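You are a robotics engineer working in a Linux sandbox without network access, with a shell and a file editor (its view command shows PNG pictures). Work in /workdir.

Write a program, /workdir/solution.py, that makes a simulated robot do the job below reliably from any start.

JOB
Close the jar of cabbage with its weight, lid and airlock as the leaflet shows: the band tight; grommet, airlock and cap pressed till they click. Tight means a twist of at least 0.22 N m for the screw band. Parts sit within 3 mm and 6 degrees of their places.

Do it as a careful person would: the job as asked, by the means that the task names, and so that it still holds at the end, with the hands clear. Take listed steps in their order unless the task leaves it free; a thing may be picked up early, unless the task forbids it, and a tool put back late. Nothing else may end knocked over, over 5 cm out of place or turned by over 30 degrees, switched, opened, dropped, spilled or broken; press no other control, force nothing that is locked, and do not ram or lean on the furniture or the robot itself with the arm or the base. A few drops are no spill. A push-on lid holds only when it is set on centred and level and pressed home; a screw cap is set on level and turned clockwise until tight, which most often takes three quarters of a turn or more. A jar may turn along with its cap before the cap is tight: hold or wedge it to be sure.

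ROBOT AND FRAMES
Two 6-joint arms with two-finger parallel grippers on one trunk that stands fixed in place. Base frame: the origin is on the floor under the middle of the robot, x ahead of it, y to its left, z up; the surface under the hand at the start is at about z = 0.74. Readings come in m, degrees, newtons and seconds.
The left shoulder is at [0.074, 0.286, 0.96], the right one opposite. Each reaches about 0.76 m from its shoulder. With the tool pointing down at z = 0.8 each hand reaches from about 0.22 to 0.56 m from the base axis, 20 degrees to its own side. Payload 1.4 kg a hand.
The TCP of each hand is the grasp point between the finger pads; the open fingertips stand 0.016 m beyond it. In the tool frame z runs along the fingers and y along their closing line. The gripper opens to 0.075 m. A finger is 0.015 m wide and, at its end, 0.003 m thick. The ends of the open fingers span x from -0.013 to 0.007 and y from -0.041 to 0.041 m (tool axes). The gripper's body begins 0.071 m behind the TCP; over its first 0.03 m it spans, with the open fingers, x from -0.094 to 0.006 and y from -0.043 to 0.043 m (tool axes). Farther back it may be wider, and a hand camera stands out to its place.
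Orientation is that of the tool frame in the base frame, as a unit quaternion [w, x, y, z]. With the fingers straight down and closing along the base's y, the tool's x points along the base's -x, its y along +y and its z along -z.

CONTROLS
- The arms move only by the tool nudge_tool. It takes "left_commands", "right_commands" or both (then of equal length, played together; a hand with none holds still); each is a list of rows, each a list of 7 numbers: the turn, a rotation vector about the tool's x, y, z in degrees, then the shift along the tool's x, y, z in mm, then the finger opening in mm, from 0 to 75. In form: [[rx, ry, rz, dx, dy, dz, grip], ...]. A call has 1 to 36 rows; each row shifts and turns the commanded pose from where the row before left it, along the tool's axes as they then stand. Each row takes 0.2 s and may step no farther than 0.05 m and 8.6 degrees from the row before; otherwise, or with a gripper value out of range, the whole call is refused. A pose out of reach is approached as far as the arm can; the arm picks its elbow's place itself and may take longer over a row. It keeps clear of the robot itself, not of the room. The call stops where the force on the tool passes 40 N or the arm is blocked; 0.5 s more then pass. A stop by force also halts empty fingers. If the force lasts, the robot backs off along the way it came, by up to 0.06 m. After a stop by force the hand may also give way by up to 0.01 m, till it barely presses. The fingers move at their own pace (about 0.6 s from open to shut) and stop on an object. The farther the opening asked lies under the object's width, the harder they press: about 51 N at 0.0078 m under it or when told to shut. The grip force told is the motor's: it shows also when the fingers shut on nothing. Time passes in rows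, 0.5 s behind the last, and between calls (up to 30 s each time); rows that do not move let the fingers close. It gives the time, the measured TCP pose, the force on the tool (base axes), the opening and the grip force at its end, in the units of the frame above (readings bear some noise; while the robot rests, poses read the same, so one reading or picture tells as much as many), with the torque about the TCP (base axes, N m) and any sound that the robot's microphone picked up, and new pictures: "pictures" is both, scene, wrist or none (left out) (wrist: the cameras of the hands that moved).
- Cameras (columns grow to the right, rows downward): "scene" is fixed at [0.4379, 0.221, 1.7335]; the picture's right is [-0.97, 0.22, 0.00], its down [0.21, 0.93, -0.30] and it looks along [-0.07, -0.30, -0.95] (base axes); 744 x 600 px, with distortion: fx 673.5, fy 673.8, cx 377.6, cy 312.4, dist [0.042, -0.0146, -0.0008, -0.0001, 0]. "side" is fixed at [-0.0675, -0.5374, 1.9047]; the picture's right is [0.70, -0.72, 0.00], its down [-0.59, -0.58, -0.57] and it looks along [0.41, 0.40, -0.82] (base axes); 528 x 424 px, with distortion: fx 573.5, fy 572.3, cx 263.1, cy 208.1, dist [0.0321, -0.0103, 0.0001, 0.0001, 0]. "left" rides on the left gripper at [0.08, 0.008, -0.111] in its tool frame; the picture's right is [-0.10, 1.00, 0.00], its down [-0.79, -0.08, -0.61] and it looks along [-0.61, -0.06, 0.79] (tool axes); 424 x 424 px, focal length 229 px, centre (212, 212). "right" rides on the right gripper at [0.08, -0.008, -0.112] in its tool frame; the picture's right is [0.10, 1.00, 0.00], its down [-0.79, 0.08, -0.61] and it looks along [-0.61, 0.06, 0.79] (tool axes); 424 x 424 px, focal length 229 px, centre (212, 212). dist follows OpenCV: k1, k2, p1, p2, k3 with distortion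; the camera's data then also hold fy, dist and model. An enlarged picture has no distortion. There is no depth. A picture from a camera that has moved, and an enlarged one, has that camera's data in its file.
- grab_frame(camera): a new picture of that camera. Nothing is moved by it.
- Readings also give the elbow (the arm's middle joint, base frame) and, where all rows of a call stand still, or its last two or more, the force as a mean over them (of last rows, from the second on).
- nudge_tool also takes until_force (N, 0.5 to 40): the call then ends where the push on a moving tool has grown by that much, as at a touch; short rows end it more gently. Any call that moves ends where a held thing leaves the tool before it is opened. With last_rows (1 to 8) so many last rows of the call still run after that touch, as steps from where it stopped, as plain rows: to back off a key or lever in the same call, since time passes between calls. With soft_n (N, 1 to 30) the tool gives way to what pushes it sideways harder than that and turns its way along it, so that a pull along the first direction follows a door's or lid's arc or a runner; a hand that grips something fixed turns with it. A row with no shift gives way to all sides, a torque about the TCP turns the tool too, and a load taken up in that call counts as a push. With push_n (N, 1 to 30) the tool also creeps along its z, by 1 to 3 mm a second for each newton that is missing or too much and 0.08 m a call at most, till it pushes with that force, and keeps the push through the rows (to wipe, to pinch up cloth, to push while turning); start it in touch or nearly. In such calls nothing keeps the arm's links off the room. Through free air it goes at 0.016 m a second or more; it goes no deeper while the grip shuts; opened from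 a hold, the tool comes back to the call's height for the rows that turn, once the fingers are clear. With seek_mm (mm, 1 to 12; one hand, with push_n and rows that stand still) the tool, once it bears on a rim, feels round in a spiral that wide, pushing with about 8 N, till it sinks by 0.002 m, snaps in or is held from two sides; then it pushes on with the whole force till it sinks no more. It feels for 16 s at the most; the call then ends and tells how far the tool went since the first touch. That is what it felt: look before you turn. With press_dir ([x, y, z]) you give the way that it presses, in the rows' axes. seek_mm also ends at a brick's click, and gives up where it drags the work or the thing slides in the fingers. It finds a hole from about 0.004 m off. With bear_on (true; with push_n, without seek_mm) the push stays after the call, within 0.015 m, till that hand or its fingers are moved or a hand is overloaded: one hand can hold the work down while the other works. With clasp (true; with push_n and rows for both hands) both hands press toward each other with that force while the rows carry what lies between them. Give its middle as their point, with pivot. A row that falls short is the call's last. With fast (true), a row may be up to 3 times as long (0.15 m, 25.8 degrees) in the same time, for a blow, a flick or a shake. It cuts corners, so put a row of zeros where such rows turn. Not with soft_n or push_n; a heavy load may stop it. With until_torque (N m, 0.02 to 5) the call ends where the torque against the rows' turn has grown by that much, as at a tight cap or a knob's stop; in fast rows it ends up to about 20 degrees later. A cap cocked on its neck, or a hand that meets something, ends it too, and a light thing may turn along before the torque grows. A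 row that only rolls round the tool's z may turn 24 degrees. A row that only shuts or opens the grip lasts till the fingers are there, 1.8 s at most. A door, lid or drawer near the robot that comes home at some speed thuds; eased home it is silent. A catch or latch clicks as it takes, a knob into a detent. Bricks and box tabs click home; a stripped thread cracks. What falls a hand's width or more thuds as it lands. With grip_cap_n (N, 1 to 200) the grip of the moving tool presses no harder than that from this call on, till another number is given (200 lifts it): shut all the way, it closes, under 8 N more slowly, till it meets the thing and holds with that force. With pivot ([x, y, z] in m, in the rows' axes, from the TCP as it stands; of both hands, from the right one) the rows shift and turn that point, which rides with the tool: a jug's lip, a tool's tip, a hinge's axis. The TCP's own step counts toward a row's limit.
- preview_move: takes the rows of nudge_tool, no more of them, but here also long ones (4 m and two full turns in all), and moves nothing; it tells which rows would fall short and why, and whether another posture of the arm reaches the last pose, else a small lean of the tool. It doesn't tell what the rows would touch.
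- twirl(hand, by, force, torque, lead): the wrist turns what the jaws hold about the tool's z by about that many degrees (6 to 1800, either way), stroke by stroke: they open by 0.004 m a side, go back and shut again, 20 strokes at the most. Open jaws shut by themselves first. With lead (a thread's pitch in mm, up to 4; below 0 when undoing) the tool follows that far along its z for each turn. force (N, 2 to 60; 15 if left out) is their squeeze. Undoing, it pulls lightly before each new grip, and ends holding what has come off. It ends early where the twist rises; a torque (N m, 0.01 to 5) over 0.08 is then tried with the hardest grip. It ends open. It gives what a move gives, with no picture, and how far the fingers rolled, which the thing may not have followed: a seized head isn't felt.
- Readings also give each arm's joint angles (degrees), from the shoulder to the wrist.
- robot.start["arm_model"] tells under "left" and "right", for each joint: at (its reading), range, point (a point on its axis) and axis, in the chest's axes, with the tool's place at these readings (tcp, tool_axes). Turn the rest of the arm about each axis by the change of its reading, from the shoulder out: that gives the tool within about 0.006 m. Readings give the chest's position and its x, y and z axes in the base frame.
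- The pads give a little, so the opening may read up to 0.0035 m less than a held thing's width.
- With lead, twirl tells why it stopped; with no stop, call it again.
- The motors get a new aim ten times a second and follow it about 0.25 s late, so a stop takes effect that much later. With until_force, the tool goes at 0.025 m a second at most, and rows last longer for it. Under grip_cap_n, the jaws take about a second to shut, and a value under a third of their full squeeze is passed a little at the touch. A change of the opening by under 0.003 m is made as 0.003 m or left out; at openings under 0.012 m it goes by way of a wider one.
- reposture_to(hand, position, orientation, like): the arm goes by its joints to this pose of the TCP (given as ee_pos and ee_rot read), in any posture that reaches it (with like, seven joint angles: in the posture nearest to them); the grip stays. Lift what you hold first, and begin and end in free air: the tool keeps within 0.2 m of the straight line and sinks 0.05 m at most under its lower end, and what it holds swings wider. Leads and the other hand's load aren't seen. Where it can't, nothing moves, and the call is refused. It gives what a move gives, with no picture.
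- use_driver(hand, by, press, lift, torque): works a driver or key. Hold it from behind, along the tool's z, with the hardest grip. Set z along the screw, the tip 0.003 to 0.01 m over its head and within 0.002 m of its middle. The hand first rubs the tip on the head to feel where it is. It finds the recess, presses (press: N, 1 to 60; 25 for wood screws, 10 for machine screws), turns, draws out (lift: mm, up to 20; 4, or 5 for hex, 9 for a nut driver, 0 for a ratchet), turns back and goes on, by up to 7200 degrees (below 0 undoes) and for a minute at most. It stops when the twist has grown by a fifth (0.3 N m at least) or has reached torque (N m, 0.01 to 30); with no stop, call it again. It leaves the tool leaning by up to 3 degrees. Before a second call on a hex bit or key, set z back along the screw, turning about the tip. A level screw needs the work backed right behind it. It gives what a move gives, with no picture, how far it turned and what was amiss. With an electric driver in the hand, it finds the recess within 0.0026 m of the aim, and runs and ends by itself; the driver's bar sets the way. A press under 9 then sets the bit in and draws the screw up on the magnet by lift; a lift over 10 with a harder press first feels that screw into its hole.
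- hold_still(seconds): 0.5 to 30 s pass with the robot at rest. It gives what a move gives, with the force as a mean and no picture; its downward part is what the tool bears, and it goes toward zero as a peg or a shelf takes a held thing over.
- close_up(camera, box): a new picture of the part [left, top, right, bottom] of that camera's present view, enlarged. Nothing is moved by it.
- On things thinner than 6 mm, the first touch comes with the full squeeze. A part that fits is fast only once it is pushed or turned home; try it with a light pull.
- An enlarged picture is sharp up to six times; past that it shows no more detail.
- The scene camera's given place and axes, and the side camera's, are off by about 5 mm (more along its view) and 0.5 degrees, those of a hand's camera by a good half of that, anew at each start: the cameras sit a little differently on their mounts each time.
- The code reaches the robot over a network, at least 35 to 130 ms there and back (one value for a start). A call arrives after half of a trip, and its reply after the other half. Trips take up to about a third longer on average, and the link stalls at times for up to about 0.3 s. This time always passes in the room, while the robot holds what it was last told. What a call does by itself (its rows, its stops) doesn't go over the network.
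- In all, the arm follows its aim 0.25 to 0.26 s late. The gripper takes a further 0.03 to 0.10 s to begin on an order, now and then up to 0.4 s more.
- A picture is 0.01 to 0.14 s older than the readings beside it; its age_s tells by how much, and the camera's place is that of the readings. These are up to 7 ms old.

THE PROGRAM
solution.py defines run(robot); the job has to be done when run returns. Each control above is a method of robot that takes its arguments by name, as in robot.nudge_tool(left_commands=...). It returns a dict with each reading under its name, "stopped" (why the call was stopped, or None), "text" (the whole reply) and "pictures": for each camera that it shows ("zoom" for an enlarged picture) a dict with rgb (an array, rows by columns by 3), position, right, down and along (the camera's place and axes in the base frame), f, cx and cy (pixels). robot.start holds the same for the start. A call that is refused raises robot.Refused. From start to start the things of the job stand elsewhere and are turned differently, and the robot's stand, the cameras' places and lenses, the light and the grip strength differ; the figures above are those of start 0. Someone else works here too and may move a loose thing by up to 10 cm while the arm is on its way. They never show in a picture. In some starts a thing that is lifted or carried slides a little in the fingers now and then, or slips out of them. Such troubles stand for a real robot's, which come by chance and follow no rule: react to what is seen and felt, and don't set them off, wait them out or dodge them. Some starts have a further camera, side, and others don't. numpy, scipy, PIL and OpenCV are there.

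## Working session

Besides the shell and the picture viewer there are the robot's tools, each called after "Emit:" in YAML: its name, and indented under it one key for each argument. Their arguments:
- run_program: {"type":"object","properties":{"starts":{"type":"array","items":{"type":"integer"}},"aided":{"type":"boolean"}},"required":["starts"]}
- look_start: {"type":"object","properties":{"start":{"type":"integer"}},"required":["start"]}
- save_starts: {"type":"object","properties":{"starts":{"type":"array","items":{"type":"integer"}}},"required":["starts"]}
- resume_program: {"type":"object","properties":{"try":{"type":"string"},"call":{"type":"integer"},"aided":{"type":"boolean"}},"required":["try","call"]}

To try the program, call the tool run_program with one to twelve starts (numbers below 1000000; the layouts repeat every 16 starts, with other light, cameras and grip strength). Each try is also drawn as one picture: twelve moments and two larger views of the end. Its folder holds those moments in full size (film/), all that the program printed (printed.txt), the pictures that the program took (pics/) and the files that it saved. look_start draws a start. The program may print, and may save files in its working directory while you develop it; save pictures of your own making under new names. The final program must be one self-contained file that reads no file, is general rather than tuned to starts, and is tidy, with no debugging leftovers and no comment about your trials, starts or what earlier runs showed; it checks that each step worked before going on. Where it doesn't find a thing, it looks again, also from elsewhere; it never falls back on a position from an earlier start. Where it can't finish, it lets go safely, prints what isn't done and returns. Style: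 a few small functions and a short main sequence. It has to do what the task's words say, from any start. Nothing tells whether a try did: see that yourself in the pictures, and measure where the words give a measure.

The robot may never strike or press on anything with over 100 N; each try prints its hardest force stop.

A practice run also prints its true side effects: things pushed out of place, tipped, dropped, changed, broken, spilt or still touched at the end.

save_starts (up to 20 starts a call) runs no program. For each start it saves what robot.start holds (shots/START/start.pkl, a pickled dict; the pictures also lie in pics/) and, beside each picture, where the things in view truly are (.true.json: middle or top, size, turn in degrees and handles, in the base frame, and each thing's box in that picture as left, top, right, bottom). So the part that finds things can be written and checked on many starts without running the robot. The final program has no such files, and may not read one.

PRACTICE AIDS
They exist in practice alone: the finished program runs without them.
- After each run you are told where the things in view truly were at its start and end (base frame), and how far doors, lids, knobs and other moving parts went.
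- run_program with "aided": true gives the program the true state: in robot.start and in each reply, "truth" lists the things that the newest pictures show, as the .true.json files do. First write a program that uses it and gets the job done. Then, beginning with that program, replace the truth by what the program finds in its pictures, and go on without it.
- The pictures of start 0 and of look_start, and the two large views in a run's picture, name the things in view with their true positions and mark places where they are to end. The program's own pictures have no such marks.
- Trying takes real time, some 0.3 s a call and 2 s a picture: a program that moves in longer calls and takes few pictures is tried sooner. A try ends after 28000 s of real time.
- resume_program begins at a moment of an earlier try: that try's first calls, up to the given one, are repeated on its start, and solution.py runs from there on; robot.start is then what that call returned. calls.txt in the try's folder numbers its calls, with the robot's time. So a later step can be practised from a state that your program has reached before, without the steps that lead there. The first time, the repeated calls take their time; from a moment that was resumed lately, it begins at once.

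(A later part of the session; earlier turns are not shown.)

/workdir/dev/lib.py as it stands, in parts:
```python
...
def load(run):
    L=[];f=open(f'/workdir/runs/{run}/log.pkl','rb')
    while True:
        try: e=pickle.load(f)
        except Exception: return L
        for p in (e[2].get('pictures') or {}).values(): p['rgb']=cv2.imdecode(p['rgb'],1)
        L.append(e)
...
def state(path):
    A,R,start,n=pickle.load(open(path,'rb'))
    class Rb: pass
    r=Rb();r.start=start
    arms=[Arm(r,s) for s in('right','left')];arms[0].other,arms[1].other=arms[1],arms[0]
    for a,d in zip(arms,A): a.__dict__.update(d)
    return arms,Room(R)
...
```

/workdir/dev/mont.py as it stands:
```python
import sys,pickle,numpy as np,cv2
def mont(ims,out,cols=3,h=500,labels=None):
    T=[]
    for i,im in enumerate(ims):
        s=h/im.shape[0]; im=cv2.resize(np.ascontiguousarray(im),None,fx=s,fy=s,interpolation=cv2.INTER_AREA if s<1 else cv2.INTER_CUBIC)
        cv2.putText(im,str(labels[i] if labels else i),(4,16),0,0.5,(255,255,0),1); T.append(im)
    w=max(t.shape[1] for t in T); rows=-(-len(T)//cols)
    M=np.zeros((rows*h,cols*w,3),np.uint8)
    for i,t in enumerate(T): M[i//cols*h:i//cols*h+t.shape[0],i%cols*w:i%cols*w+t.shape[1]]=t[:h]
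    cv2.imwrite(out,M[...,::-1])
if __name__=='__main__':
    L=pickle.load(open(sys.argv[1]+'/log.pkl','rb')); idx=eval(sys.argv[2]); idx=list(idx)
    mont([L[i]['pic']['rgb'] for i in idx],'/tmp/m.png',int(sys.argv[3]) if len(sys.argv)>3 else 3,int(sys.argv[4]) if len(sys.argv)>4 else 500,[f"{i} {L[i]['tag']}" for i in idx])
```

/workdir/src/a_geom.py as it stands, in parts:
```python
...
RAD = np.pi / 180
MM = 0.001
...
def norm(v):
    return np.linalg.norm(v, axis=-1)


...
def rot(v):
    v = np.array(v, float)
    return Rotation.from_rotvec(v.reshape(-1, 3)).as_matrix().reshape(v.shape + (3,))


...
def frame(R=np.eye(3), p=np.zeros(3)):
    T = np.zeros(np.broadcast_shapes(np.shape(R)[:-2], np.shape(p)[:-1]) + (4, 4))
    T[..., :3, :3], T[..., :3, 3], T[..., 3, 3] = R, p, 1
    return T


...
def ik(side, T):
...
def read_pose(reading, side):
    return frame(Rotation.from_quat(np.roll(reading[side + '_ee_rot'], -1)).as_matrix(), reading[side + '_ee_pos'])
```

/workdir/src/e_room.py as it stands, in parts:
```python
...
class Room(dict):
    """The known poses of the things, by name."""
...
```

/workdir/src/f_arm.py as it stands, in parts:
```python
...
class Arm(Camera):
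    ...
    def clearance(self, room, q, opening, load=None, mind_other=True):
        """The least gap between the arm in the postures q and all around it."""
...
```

Emit:
run_program:
  starts: [49,51,52,53,56,57,59,60,61,62,63]
  aided: true

```text
start 49: the program ran to its end; ended at 192 s after 110 calls; force stops 0; side effects: none; picture: runs/030_start49/film.png
truly, at the start (base frame, m): fermenting jar middle [0.504, -0.053, 0.821], turned 105.0 degrees; clay weight middle [0.495, 0.127, 0.768], turned 137.0 degrees; sealing ring middle [0.544, 0.21, 0.762], turned -87.0 degrees; pierced lid middle [0.394, 0.104, 0.753], turned 167.0 degrees; float bell middle [0.483, -0.145, 0.774], turned 42.0 degrees; screw band middle [0.437, 0.228, 0.768], turned -44.0 degrees; rubber grommet middle [0.389, -0.178, 0.75], turned -91.0 degrees; airlock body middle [0.571, -0.247, 0.757], turned 3.0 degrees; airlock cap middle [0.444, -0.246, 0.764], turned -90.0 degrees; airlock board middle [0.48, -0.21, 0.749], turned -90.0 degrees; lid board middle [0.5, 0.162, 0.749], turned -87.0 degrees
truly, at the end (base frame, m): fermenting jar middle [0.504, -0.053, 0.821], turned 105.0 degrees; clay weight middle [0.484, 0.183, 0.768], turned 134.0 degrees; sealing ring middle [0.544, 0.21, 0.762], turned -87.0 degrees; pierced lid middle [0.394, 0.104, 0.753], turned 167.0 degrees; float bell middle [0.483, -0.145, 0.774], turned 42.0 degrees; screw band middle [0.437, 0.228, 0.768], turned -44.0 degrees; rubber grommet middle [0.389, -0.178, 0.75], turned -91.0 degrees; airlock body middle [0.571, -0.247, 0.757], turned 3.0 degrees; airlock cap middle [0.444, -0.246, 0.764], turned -90.0 degrees

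start 51: the program ran to its end; ended at 192 s after 115 calls; force stops 0; side effects: none; picture: runs/030_start51/film.png
truly, at the start (base frame, m): fermenting jar middle [0.417, -0.059, 0.821], turned 156.0 degrees; clay weight middle [0.401, 0.056, 0.768], turned -164.0 degrees; sealing ring middle [0.425, 0.173, 0.762], turned -88.0 degrees; pierced lid middle [0.336, 0.078, 0.766], turned -88.0 degrees; float bell middle [0.511, -0.255, 0.756], turned -114.0 degrees; screw band middle [0.309, 0.223, 0.762], turned 56.0 degrees; rubber grommet middle [0.412, -0.177, 0.748], turned 91.0 degrees; airlock body middle [0.535, -0.396, 0.757], turned 15.0 degrees; airlock cap middle [0.355, -0.312, 0.759], turned -153.0 degrees; airlock board middle [0.43, -0.26, 0.749], turned -90.0 degrees; lid board middle [0.381, 0.126, 0.749], turned -88.0 degrees
truly, at the end (base frame, m): fermenting jar middle [0.417, -0.059, 0.821], turned 156.0 degrees; clay weight middle [0.401, 0.056, 0.768], turned -164.0 degrees; sealing ring middle [0.425, 0.173, 0.762], turned -88.0 degrees; pierced lid middle [0.336, 0.078, 0.766], turned -88.0 degrees; float bell middle [0.511, -0.255, 0.756], turned -114.0 degrees; screw band middle [0.309, 0.223, 0.762], turned 56.0 degrees; rubber grommet middle [0.412, -0.177, 0.748], turned 91.0 degrees; airlock body middle [0.535, -0.396, 0.757], turned 15.0 degrees; airlock cap middle [0.355, -0.312, 0.759], turned -153.0 degrees

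start 52: the program ran to its end; ended at 182 s after 109 calls; force stops 0; side effects: none; picture: runs/030_start52/film.png
truly, at the start (base frame, m): fermenting jar middle [0.478, -0.079, 0.821], turned -3.0 degrees; clay weight middle [0.532, 0.103, 0.768], turned -52.0 degrees; sealing ring middle [0.512, 0.196, 0.762], turned 101.0 degrees; pierced lid middle [0.454, 0.036, 0.766], turned -65.0 degrees; float bell middle [0.512, -0.275, 0.774], turned -86.0 degrees; screw band middle [0.413, 0.115, 0.768], turned 180.0 degrees; rubber grommet middle [0.412, -0.223, 0.758], turned -88.0 degrees; airlock body middle [0.411, -0.382, 0.757], turned -111.0 degrees; airlock cap middle [0.332, -0.278, 0.746], turned -163.0 degrees; airlock board middle [0.449, -0.257, 0.749], turned -88.0 degrees; lid board middle [0.49, 0.128, 0.749], turned -72.0 degrees
truly, at the end (base frame, m): fermenting jar middle [0.478, -0.079, 0.821], turned -3.0 degrees; clay weight middle [0.532, 0.103, 0.768], turned -52.0 degrees; sealing ring middle [0.512, 0.196, 0.762], turned 101.0 degrees; pierced lid middle [0.454, 0.036, 0.766], turned -65.0 degrees; float bell middle [0.512, -0.275, 0.774], turned -86.0 degrees; screw band middle [0.413, 0.115, 0.768], turned 180.0 degrees; rubber grommet middle [0.412, -0.223, 0.758], turned -88.0 degrees; airlock body middle [0.342, -0.398, 0.757], turned 88.0 degrees; airlock cap middle [0.332, -0.278, 0.746], turned -163.0 degrees

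start 53: the program ran to its end; ended at 188 s after 109 calls; force stops 0; side effects: none; picture: runs/030_start53/film.png
truly, at the start (base frame, m): fermenting jar middle [0.402, -0.076, 0.821], turned -90.0 degrees; clay weight middle [0.439, 0.07, 0.768], turned -146.0 degrees; sealing ring middle [0.495, 0.211, 0.759], turned 119.0 degrees; pierced lid middle [0.351, 0.115, 0.766], turned -9.0 degrees; float bell middle [0.417, -0.177, 0.756], turned -102.0 degrees; screw band middle [0.388, 0.182, 0.768], turned -101.0 degrees; rubber grommet middle [0.376, -0.223, 0.758], turned -92.0 degrees; airlock body middle [0.318, -0.214, 0.757], turned -171.0 degrees; airlock cap middle [0.38, -0.336, 0.759], turned 109.0 degrees; airlock board middle [0.411, -0.26, 0.749], turned -92.0 degrees; lid board middle [0.425, 0.128, 0.749], turned -101.0 degrees
truly, at the end (base frame, m): fermenting jar middle [0.396, -0.083, 0.821], turned -93.0 degrees; clay weight middle [0.439, 0.07, 0.768], turned -146.0 degrees; sealing ring middle [0.495, 0.211, 0.759], turned 119.0 degrees; pierced lid middle [0.351, 0.115, 0.766], turned -9.0 degrees; float bell middle [0.417, -0.177, 0.756], turned -102.0 degrees; screw band middle [0.388, 0.182, 0.768], turned -101.0 degrees; rubber grommet middle [0.376, -0.223, 0.758], turned -92.0 degrees; airlock body middle [0.318, -0.214, 0.757], turned -171.0 degrees; airlock cap middle [0.38, -0.336, 0.759], turned 109.0 degrees

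start 56: the program ran to its end; ended at 186 s after 112 calls; force stops 0; side effects: none; picture: runs/030_start56/film.png
truly, at the start (base frame, m): fermenting jar middle [0.528, -0.034, 0.821], turned -158.0 degrees; clay weight middle [0.62, 0.16, 0.761], turned -74.0 degrees; sealing ring middle [0.545, 0.216, 0.762], turned -118.0 degrees; pierced lid middle [0.446, 0.14, 0.766], turned 117.0 degrees; float bell middle [0.438, -0.164, 0.774], turned -83.0 degrees; screw band middle [0.52, 0.331, 0.763], turned 61.0 degrees; rubber grommet middle [0.404, -0.177, 0.758], turned -83.0 degrees; airlock body middle [0.581, -0.172, 0.757], turned 96.0 degrees; airlock cap middle [0.422, -0.265, 0.764], turned 84.0 degrees; airlock board middle [0.444, -0.209, 0.749], turned -83.0 degrees; lid board middle [0.504, 0.214, 0.749], turned -63.0 degrees
truly, at the end (base frame, m): fermenting jar middle [0.528, -0.034, 0.821], turned -158.0 degrees; clay weight middle [0.62, 0.16, 0.761], turned -74.0 degrees; sealing ring middle [0.545, 0.216, 0.762], turned -118.0 degrees; pierced lid middle [0.446, 0.14, 0.766], turned 117.0 degrees; float bell middle [0.438, -0.164, 0.774], turned -83.0 degrees; screw band middle [0.52, 0.331, 0.763], turned 61.0 degrees; rubber grommet middle [0.404, -0.177, 0.758], turned -83.0 degrees; airlock body middle [0.581, -0.172, 0.757], turned 96.0 degrees; airlock cap middle [0.422, -0.265, 0.764], turned 84.0 degrees

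start 57: the program ran to its end; ended at 186 s after 105 calls; force stops 0; side effects: none; picture: runs/030_start57/film.png
truly, at the start (base frame, m): fermenting jar middle [0.407, -0.085, 0.821], turned 157.0 degrees; clay weight middle [0.447, 0.1, 0.768], turned 89.0 degrees; sealing ring middle [0.397, 0.184, 0.762], turned -112.0 degrees; pierced lid middle [0.298, 0.109, 0.766], turned -134.0 degrees; float bell middle [0.347, -0.3, 0.756], turned 10.0 degrees; screw band middle [0.272, 0.216, 0.761], turned -24.0 degrees; rubber grommet middle [0.362, -0.18, 0.748], turned 105.0 degrees; airlock body middle [0.543, -0.265, 0.757], turned 129.0 degrees; airlock cap middle [0.419, -0.305, 0.764], turned 151.0 degrees; airlock board middle [0.43, -0.26, 0.749], turned -90.0 degrees; lid board middle [0.376, 0.147, 0.749], turned -78.0 degrees; airlock leaflet middle [0.706, -0.204, 0.873], turned -80.0 degrees
truly, at the end (base frame, m): fermenting jar middle [0.448, -0.125, 0.821], turned 157.0 degrees; clay weight middle [0.447, 0.1, 0.768], turned 89.0 degrees; sealing ring middle [0.397, 0.184, 0.762], turned -112.0 degrees; pierced lid middle [0.298, 0.109, 0.766], turned -134.0 degrees; float bell middle [0.347, -0.3, 0.756], turned 10.0 degrees; screw band middle [0.272, 0.216, 0.761], turned -24.0 degrees; rubber grommet middle [0.362, -0.18, 0.748], turned 105.0 degrees; airlock body middle [0.543, -0.265, 0.757], turned 129.0 degrees; airlock cap middle [0.419, -0.305, 0.764], turned 151.0 degrees

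start 59: the program ran to its end; ended at 179 s after 110 calls; force stops 0; side effects: none; picture: runs/030_start59/film.png
truly, at the start (base frame, m): fermenting jar middle [0.44, 0.082, 0.821], turned 120.0 degrees; clay weight middle [0.503, 0.226, 0.768], turned -53.0 degrees; sealing ring middle [0.525, 0.319, 0.762], turned -178.0 degrees; pierced lid middle [0.408, 0.265, 0.766], turned 63.0 degrees; float bell middle [0.506, -0.042, 0.774], turned -164.0 degrees; screw band middle [0.413, 0.415, 0.763], turned 8.0 degrees; rubber grommet middle [0.42, -0.081, 0.758], turned -76.0 degrees; airlock body middle [0.507, -0.133, 0.781], turned -76.0 degrees; airlock cap middle [0.437, -0.151, 0.764], turned -76.0 degrees; lid board middle [0.458, 0.31, 0.749], turned -113.0 degrees
truly, at the end (base frame, m): fermenting jar middle [0.44, 0.082, 0.821], turned 120.0 degrees; clay weight middle [0.503, 0.226, 0.768], turned -53.0 degrees; sealing ring middle [0.525, 0.319, 0.762], turned -178.0 degrees; pierced lid middle [0.408, 0.265, 0.766], turned 63.0 degrees; float bell middle [0.506, -0.042, 0.774], turned -164.0 degrees; screw band middle [0.413, 0.415, 0.763], turned 8.0 degrees; rubber grommet middle [0.42, -0.081, 0.758], turned -76.0 degrees; airlock body middle [0.507, -0.133, 0.781], turned -76.0 degrees; airlock cap middle [0.437, -0.151, 0.764], turned -76.0 degrees

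start 60: the program ran to its end; ended at 202 s after 117 calls; force stops 0; side effects: none; picture: runs/030_start60/film.png
truly, at the start (base frame, m): fermenting jar middle [0.438, -0.021, 0.821], turned -20.0 degrees; clay weight middle [0.487, 0.099, 0.768], turned 41.0 degrees; sealing ring middle [0.567, 0.173, 0.762], turned -41.0 degrees; pierced lid middle [0.415, 0.177, 0.766], turned -109.0 degrees; float bell middle [0.538, -0.185, 0.774], turned -157.0 degrees; screw band middle [0.473, 0.289, 0.764], turned -15.0 degrees; rubber grommet middle [0.397, -0.156, 0.748], turned 71.0 degrees; airlock body middle [0.6, -0.325, 0.757], turned 48.0 degrees; airlock cap middle [0.45, -0.21, 0.764], turned 83.0 degrees; lid board middle [0.493, 0.178, 0.749], turned -118.0 degrees; airlock board middle [0.48, -0.21, 0.749], turned -90.0 degrees
truly, at the end (base frame, m): fermenting jar middle [0.504, -0.042, 0.821], turned -15.0 degrees; clay weight middle [0.487, 0.099, 0.768], turned 41.0 degrees; sealing ring middle [0.567, 0.173, 0.762], turned -41.0 degrees; pierced lid middle [0.415, 0.177, 0.766], turned -109.0 degrees; float bell middle [0.538, -0.185, 0.774], turned -157.0 degrees; screw band middle [0.473, 0.289, 0.764], turned -15.0 degrees; rubber grommet middle [0.397, -0.156, 0.748], turned 71.0 degrees; airlock body middle [0.6, -0.325, 0.757], turned 48.0 degrees; airlock cap middle [0.45, -0.21, 0.764], turned 83.0 degrees

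start 61: the program ran to its end; ended at 194 s after 114 calls; force stops 0; side effects: none; picture: runs/030_start61/film.png
truly, at the start (base frame, m): fermenting jar middle [0.568, -0.128, 0.821], turned -14.0 degrees; clay weight middle [0.61, 0.067, 0.768], turned 160.0 degrees; sealing ring middle [0.54, 0.174, 0.762], turned 158.0 degrees; pierced lid middle [0.468, 0.041, 0.766], turned 166.0 degrees; float bell middle [0.562, -0.24, 0.774], turned 83.0 degrees; screw band middle [0.438, 0.148, 0.768], turned 118.0 degrees; rubber grommet middle [0.497, -0.275, 0.758], turned -88.0 degrees; airlock body middle [0.593, -0.445, 0.757], turned -167.0 degrees; airlock cap middle [0.512, -0.328, 0.764], turned -137.0 degrees; airlock board middle [0.534, -0.309, 0.749], turned -88.0 degrees
truly, at the end (base frame, m): fermenting jar middle [0.568, -0.128, 0.821], turned -14.0 degrees; clay weight middle [0.61, 0.067, 0.768], turned 160.0 degrees; sealing ring middle [0.54, 0.174, 0.762], turned 158.0 degrees; pierced lid middle [0.468, 0.041, 0.766], turned 166.0 degrees; float bell middle [0.562, -0.24, 0.774], turned 83.0 degrees; screw band middle [0.438, 0.148, 0.768], turned 118.0 degrees; rubber grommet middle [0.497, -0.275, 0.758], turned -88.0 degrees; airlock body middle [0.593, -0.445, 0.757], turned -167.0 degrees; airlock cap middle [0.512, -0.328, 0.764], turned -137.0 degrees

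start 62: the program ran to its end; ended at 196 s after 105 calls; force stops 0; side effects: none; picture: runs/030_start62/film.png
truly, at the start (base frame, m): fermenting jar middle [0.488, -0.047, 0.821], turned -85.0 degrees; clay weight middle [0.55, 0.105, 0.761], turned -115.0 degrees; sealing ring middle [0.505, 0.195, 0.762], turned -137.0 degrees; pierced lid middle [0.394, 0.086, 0.766], turned -108.0 degrees; float bell middle [0.368, -0.197, 0.751], turned 103.0 degrees; screw band middle [0.343, 0.243, 0.762], turned 32.0 degrees; rubber grommet middle [0.577, -0.244, 0.748], turned -64.0 degrees; airlock body middle [0.506, -0.244, 0.781], turned -91.0 degrees; airlock cap middle [0.443, -0.265, 0.764], turned -147.0 degrees; airlock board middle [0.47, -0.208, 0.749], turned -91.0 degrees; lid board middle [0.445, 0.177, 0.749], turned -72.0 degrees
truly, at the end (base frame, m): fermenting jar middle [0.488, -0.047, 0.821], turned -85.0 degrees; clay weight middle [0.55, 0.105, 0.761], turned -115.0 degrees; sealing ring middle [0.505, 0.195, 0.762], turned -137.0 degrees; pierced lid middle [0.394, 0.086, 0.766], turned -108.0 degrees; float bell middle [0.368, -0.197, 0.751], turned 103.0 degrees; screw band middle [0.343, 0.243, 0.762], turned 32.0 degrees; rubber grommet middle [0.577, -0.244, 0.748], turned -64.0 degrees; airlock body middle [0.506, -0.244, 0.781], turned -91.0 degrees; airlock cap middle [0.443, -0.265, 0.764], turned -147.0 degrees

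start 63: the program ran to its end; ended at 171 s after 106 calls; force stops 0; side effects: none; picture: runs/030_start63/film.png
truly, at the start (base frame, m): fermenting jar middle [0.426, -0.081, 0.821], turned -82.0 degrees; clay weight middle [0.476, 0.055, 0.761], turned 19.0 degrees; sealing ring middle [0.44, 0.172, 0.762], turned -78.0 degrees; pierced lid middle [0.347, 0.063, 0.766], turned 138.0 degrees; float bell middle [0.263, -0.205, 0.756], turned -144.0 degrees; screw band middle [0.31, 0.21, 0.761], turned -141.0 degrees; rubber grommet middle [0.312, -0.229, 0.758], turned -82.0 degrees; airlock body middle [0.394, -0.29, 0.781], turned -82.0 degrees; airlock cap middle [0.331, -0.284, 0.764], turned -29.0 degrees; airlock board middle [0.353, -0.26, 0.749], turned -82.0 degrees; lid board middle [0.42, 0.146, 0.749], turned -78.0 degrees; airlock leaflet middle [0.697, -0.101, 0.873], turned -76.0 degrees
truly, at the end (base frame, m): fermenting jar middle [0.426, -0.081, 0.821], turned -82.0 degrees; clay weight middle [0.476, 0.055, 0.761], turned 19.0 degrees; sealing ring middle [0.44, 0.172, 0.762], turned -78.0 degrees; pierced lid middle [0.347, 0.063, 0.766], turned 138.0 degrees; float bell middle [0.263, -0.205, 0.756], turned -144.0 degrees; screw band middle [0.31, 0.21, 0.761], turned -141.0 degrees; rubber grommet middle [0.312, -0.229, 0.758], turned -82.0 degrees; airlock body middle [0.394, -0.29, 0.781], turned -82.0 degrees; airlock cap middle [0.331, -0.284, 0.764], turned -29.0 degrees
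```

```bash
cd /workdir; for d in runs/030*; do echo $d $(tail -1 $d/out.txt); awk '/^[a-z]+ \[ *-?[0-9.]+ +-?[0-9.]+ +-?[0-9.]+ *\] [0-9]+ [0-9]+$/ {d=$(NF-1)-$NF; if (d>6||d<-6) print} /WRONG|Error|Failed|stopped/ {print}' $d/out.txt; done
```

```text
runs/030_start49 calls 110 cpu 27
bell [-0.42  0.41 -0.92] 180 0
runs/030_start51 calls 115 cpu 37
band [ 183.28 -444.36   26.69] 87 26
   WRONG PLACE
cap [1.06 0.57 1.35] 134 47
runs/030_start52 calls 109 cpu 31
runs/030_start53 calls 109 cpu 30
weight [-0.24 -2.15  3.26] 143 0
bell [0.86 0.35 3.25] 29 0
runs/030_start56 calls 112 cpu 36
band [ -58.24 -448.12    8.18] 106 27
   WRONG PLACE
bell [-0.58 -0.34 -0.69] 180 0
runs/030_start57 calls 105 cpu 23
runs/030_start59 calls 110 cpu 29
weight [-0.28  0.72  2.77] 142 0
band [   1.76 -474.24   24.65] 89 27
   WRONG PLACE
bell [1.47 3.61 2.41] 12 0
runs/030_start60 calls 117 cpu 38
band [114.09 -52.31   6.92] 60 30
   WRONG PLACE
runs/030_start61 calls 114 cpu 32
runs/030_start62 calls 105 cpu 21
weight [-151.02   -5.59   14.99] 122 48
   WRONG PLACE
runs/030_start63 calls 106 cpu 24
```

```bash
cd /workdir; cat > dev/jumps.py <<'E'
exec(open('/workdir/dev/lib.py').read())
for run in sys.argv[1:]:
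    run=os.path.basename(run);L=load(run);last={};prev=[]
    for i,(nm,kw,r) in enumerate(L):
        if 'clock' in r: prev.append((i,r['clock'],np.array(r['left_ee_pos']),np.array(r['right_ee_pos'])))
        for t in r.get('truth') or []:
            c=np.array(t['centre']);k=t['name']
            if k in last and norm(c-last[k][1])>.003:
                print(run,k,'calls',last[k][0],'->',i,last[k][1],c)
                for j,ck,a,b in prev:
                    if j>=last[k][0]-2: print('     ',j,ck,'L',a,round(norm(a-last[k][1]),2),'R',b,round(norm(b-last[k][1]),2))
            last[k]=(i,c)
E
python3 dev/jumps.py runs/030_start{49,52,53,57,60} 2>&1 | cut -c1-150
```

```text
030_start49 clay weight calls 89 -> 90 [0.49 0.13 0.77] [0.48 0.18 0.77]
      87 153.0 L [0.38 0.05 0.81] 0.15 R [ 0.11 -0.56  1.08] 0.85
      90 161.3 L [0.48 0.16 0.83] 0.07 R [ 0.11 -0.56  1.08] 0.85
030_start52 airlock body calls 57 -> 58 [ 0.41 -0.38  0.76] [ 0.34 -0.4   0.76]
      56 90.8 L [0.11 0.56 1.09] 1.05 R [ 0.11 -0.56  1.08] 0.48
      57 91.8 L [0.11 0.56 1.09] 1.05 R [ 0.11 -0.56  1.08] 0.48
      58 98.2 L [0.11 0.56 1.09] 1.04 R [ 0.4  -0.42  0.83] 0.08
030_start53 fermenting jar calls 53 -> 54 [ 0.4  -0.08  0.82] [ 0.4  -0.08  0.82]
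      52 80.1 L [ 0.35 -0.15  0.91] 0.13 R [ 0.11 -0.56  1.08] 0.63
      54 84.9 L [0.38 0.17 0.89] 0.25 R [ 0.11 -0.56  1.08] 0.63
030_start57 fermenting jar calls 35 -> 36 [ 0.41 -0.09  0.82] [ 0.45 -0.12  0.82]
      34 43.3 L [0.11 0.56 1.09] 0.76 R [ 0.35 -0.32  0.88] 0.25
      36 48.8 L [0.11 0.56 1.09] 0.76 R [0.3  0.05 0.91] 0.19
030_start60 fermenting jar calls 45 -> 46 [ 0.44 -0.02  0.82] [ 0.5  -0.04  0.82]
      44 54.6 L [0.1  0.56 1.09] 0.72 R [ 0.42 -0.28  0.88] 0.26
      46 59.9 L [0.1  0.56 1.09] 0.72 R [0.42 0.1  0.93] 0.16
```

```bash
cd /workdir; cat > /tmp/a.py <<'E'
exec(open('/workdir/dev/lib.py').read())
run='030_start53';L=load(run);arms,room=state(f'/workdir/runs/{run}/state_end.pkl');a=arms[1]
T=read_pose(L[52][2],'left');print(L[54][0],len(L[54][1]['left_commands']))
for r in L[54][1]['left_commands']:
    T=T@frame(rot(np.array(r[:3])*RAD),np.array(r[3:6])*MM);q=ik('left',T)
    print(T[:3,3],round(a.clearance(Room(jar=room['jar']),q,r[6]*MM,mind_other=False)/MM),end=' | ')
print(L[54][2]['text'][-300:])
E
python3 /tmp/a.py
```

```text
nudge_tool 20
[ 0.35 -0.15  0.91] 53 | [ 0.35 -0.15  0.91] 53 | [ 0.37 -0.13  0.92] 32 | [ 0.38 -0.11  0.93] 15 | [ 0.39 -0.08  0.93] 22 | [ 0.4  -0.06  0.94] 21 | [ 0.41 -0.04  0.94] 25 | [ 0.41 -0.01  0.94] 32 | [0.41 0.01 0.95] 46 | [0.41 0.04 0.95] 68 | [0.41 0.06 0.95] 90 | [0.41 0.09 0.95] 194 | [0.4  0.11 0.95] 192 | [0.39 0.13 0.95] 185 | [0.38 0.16 0.95] 177 | [0.37 0.18 0.94] 167 | [0.37 0.18 0.94] 167 | [0.38 0.17 0.92] 158 | [0.38 0.17 0.9 ] 148 | [0.38 0.17 0.88] 129 | _width: 0.0749
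right_grip_force: 0.0
right_joint angles: [-79.9, -15.0, 0.0, 95.9, 69.4, 90.2, 0.2]
right_elbow: [0.052, -0.2521, 1.215]
left joints allow a turn about the tool's z of: [90.0, -150.0]
chest position: [-0.0001, 0.0, 0.96]
chest axes: [[1.0, 0.0, 0.0], [0.0, 1.0, 0.0], [0.0, 0.0, 1.0]]
```

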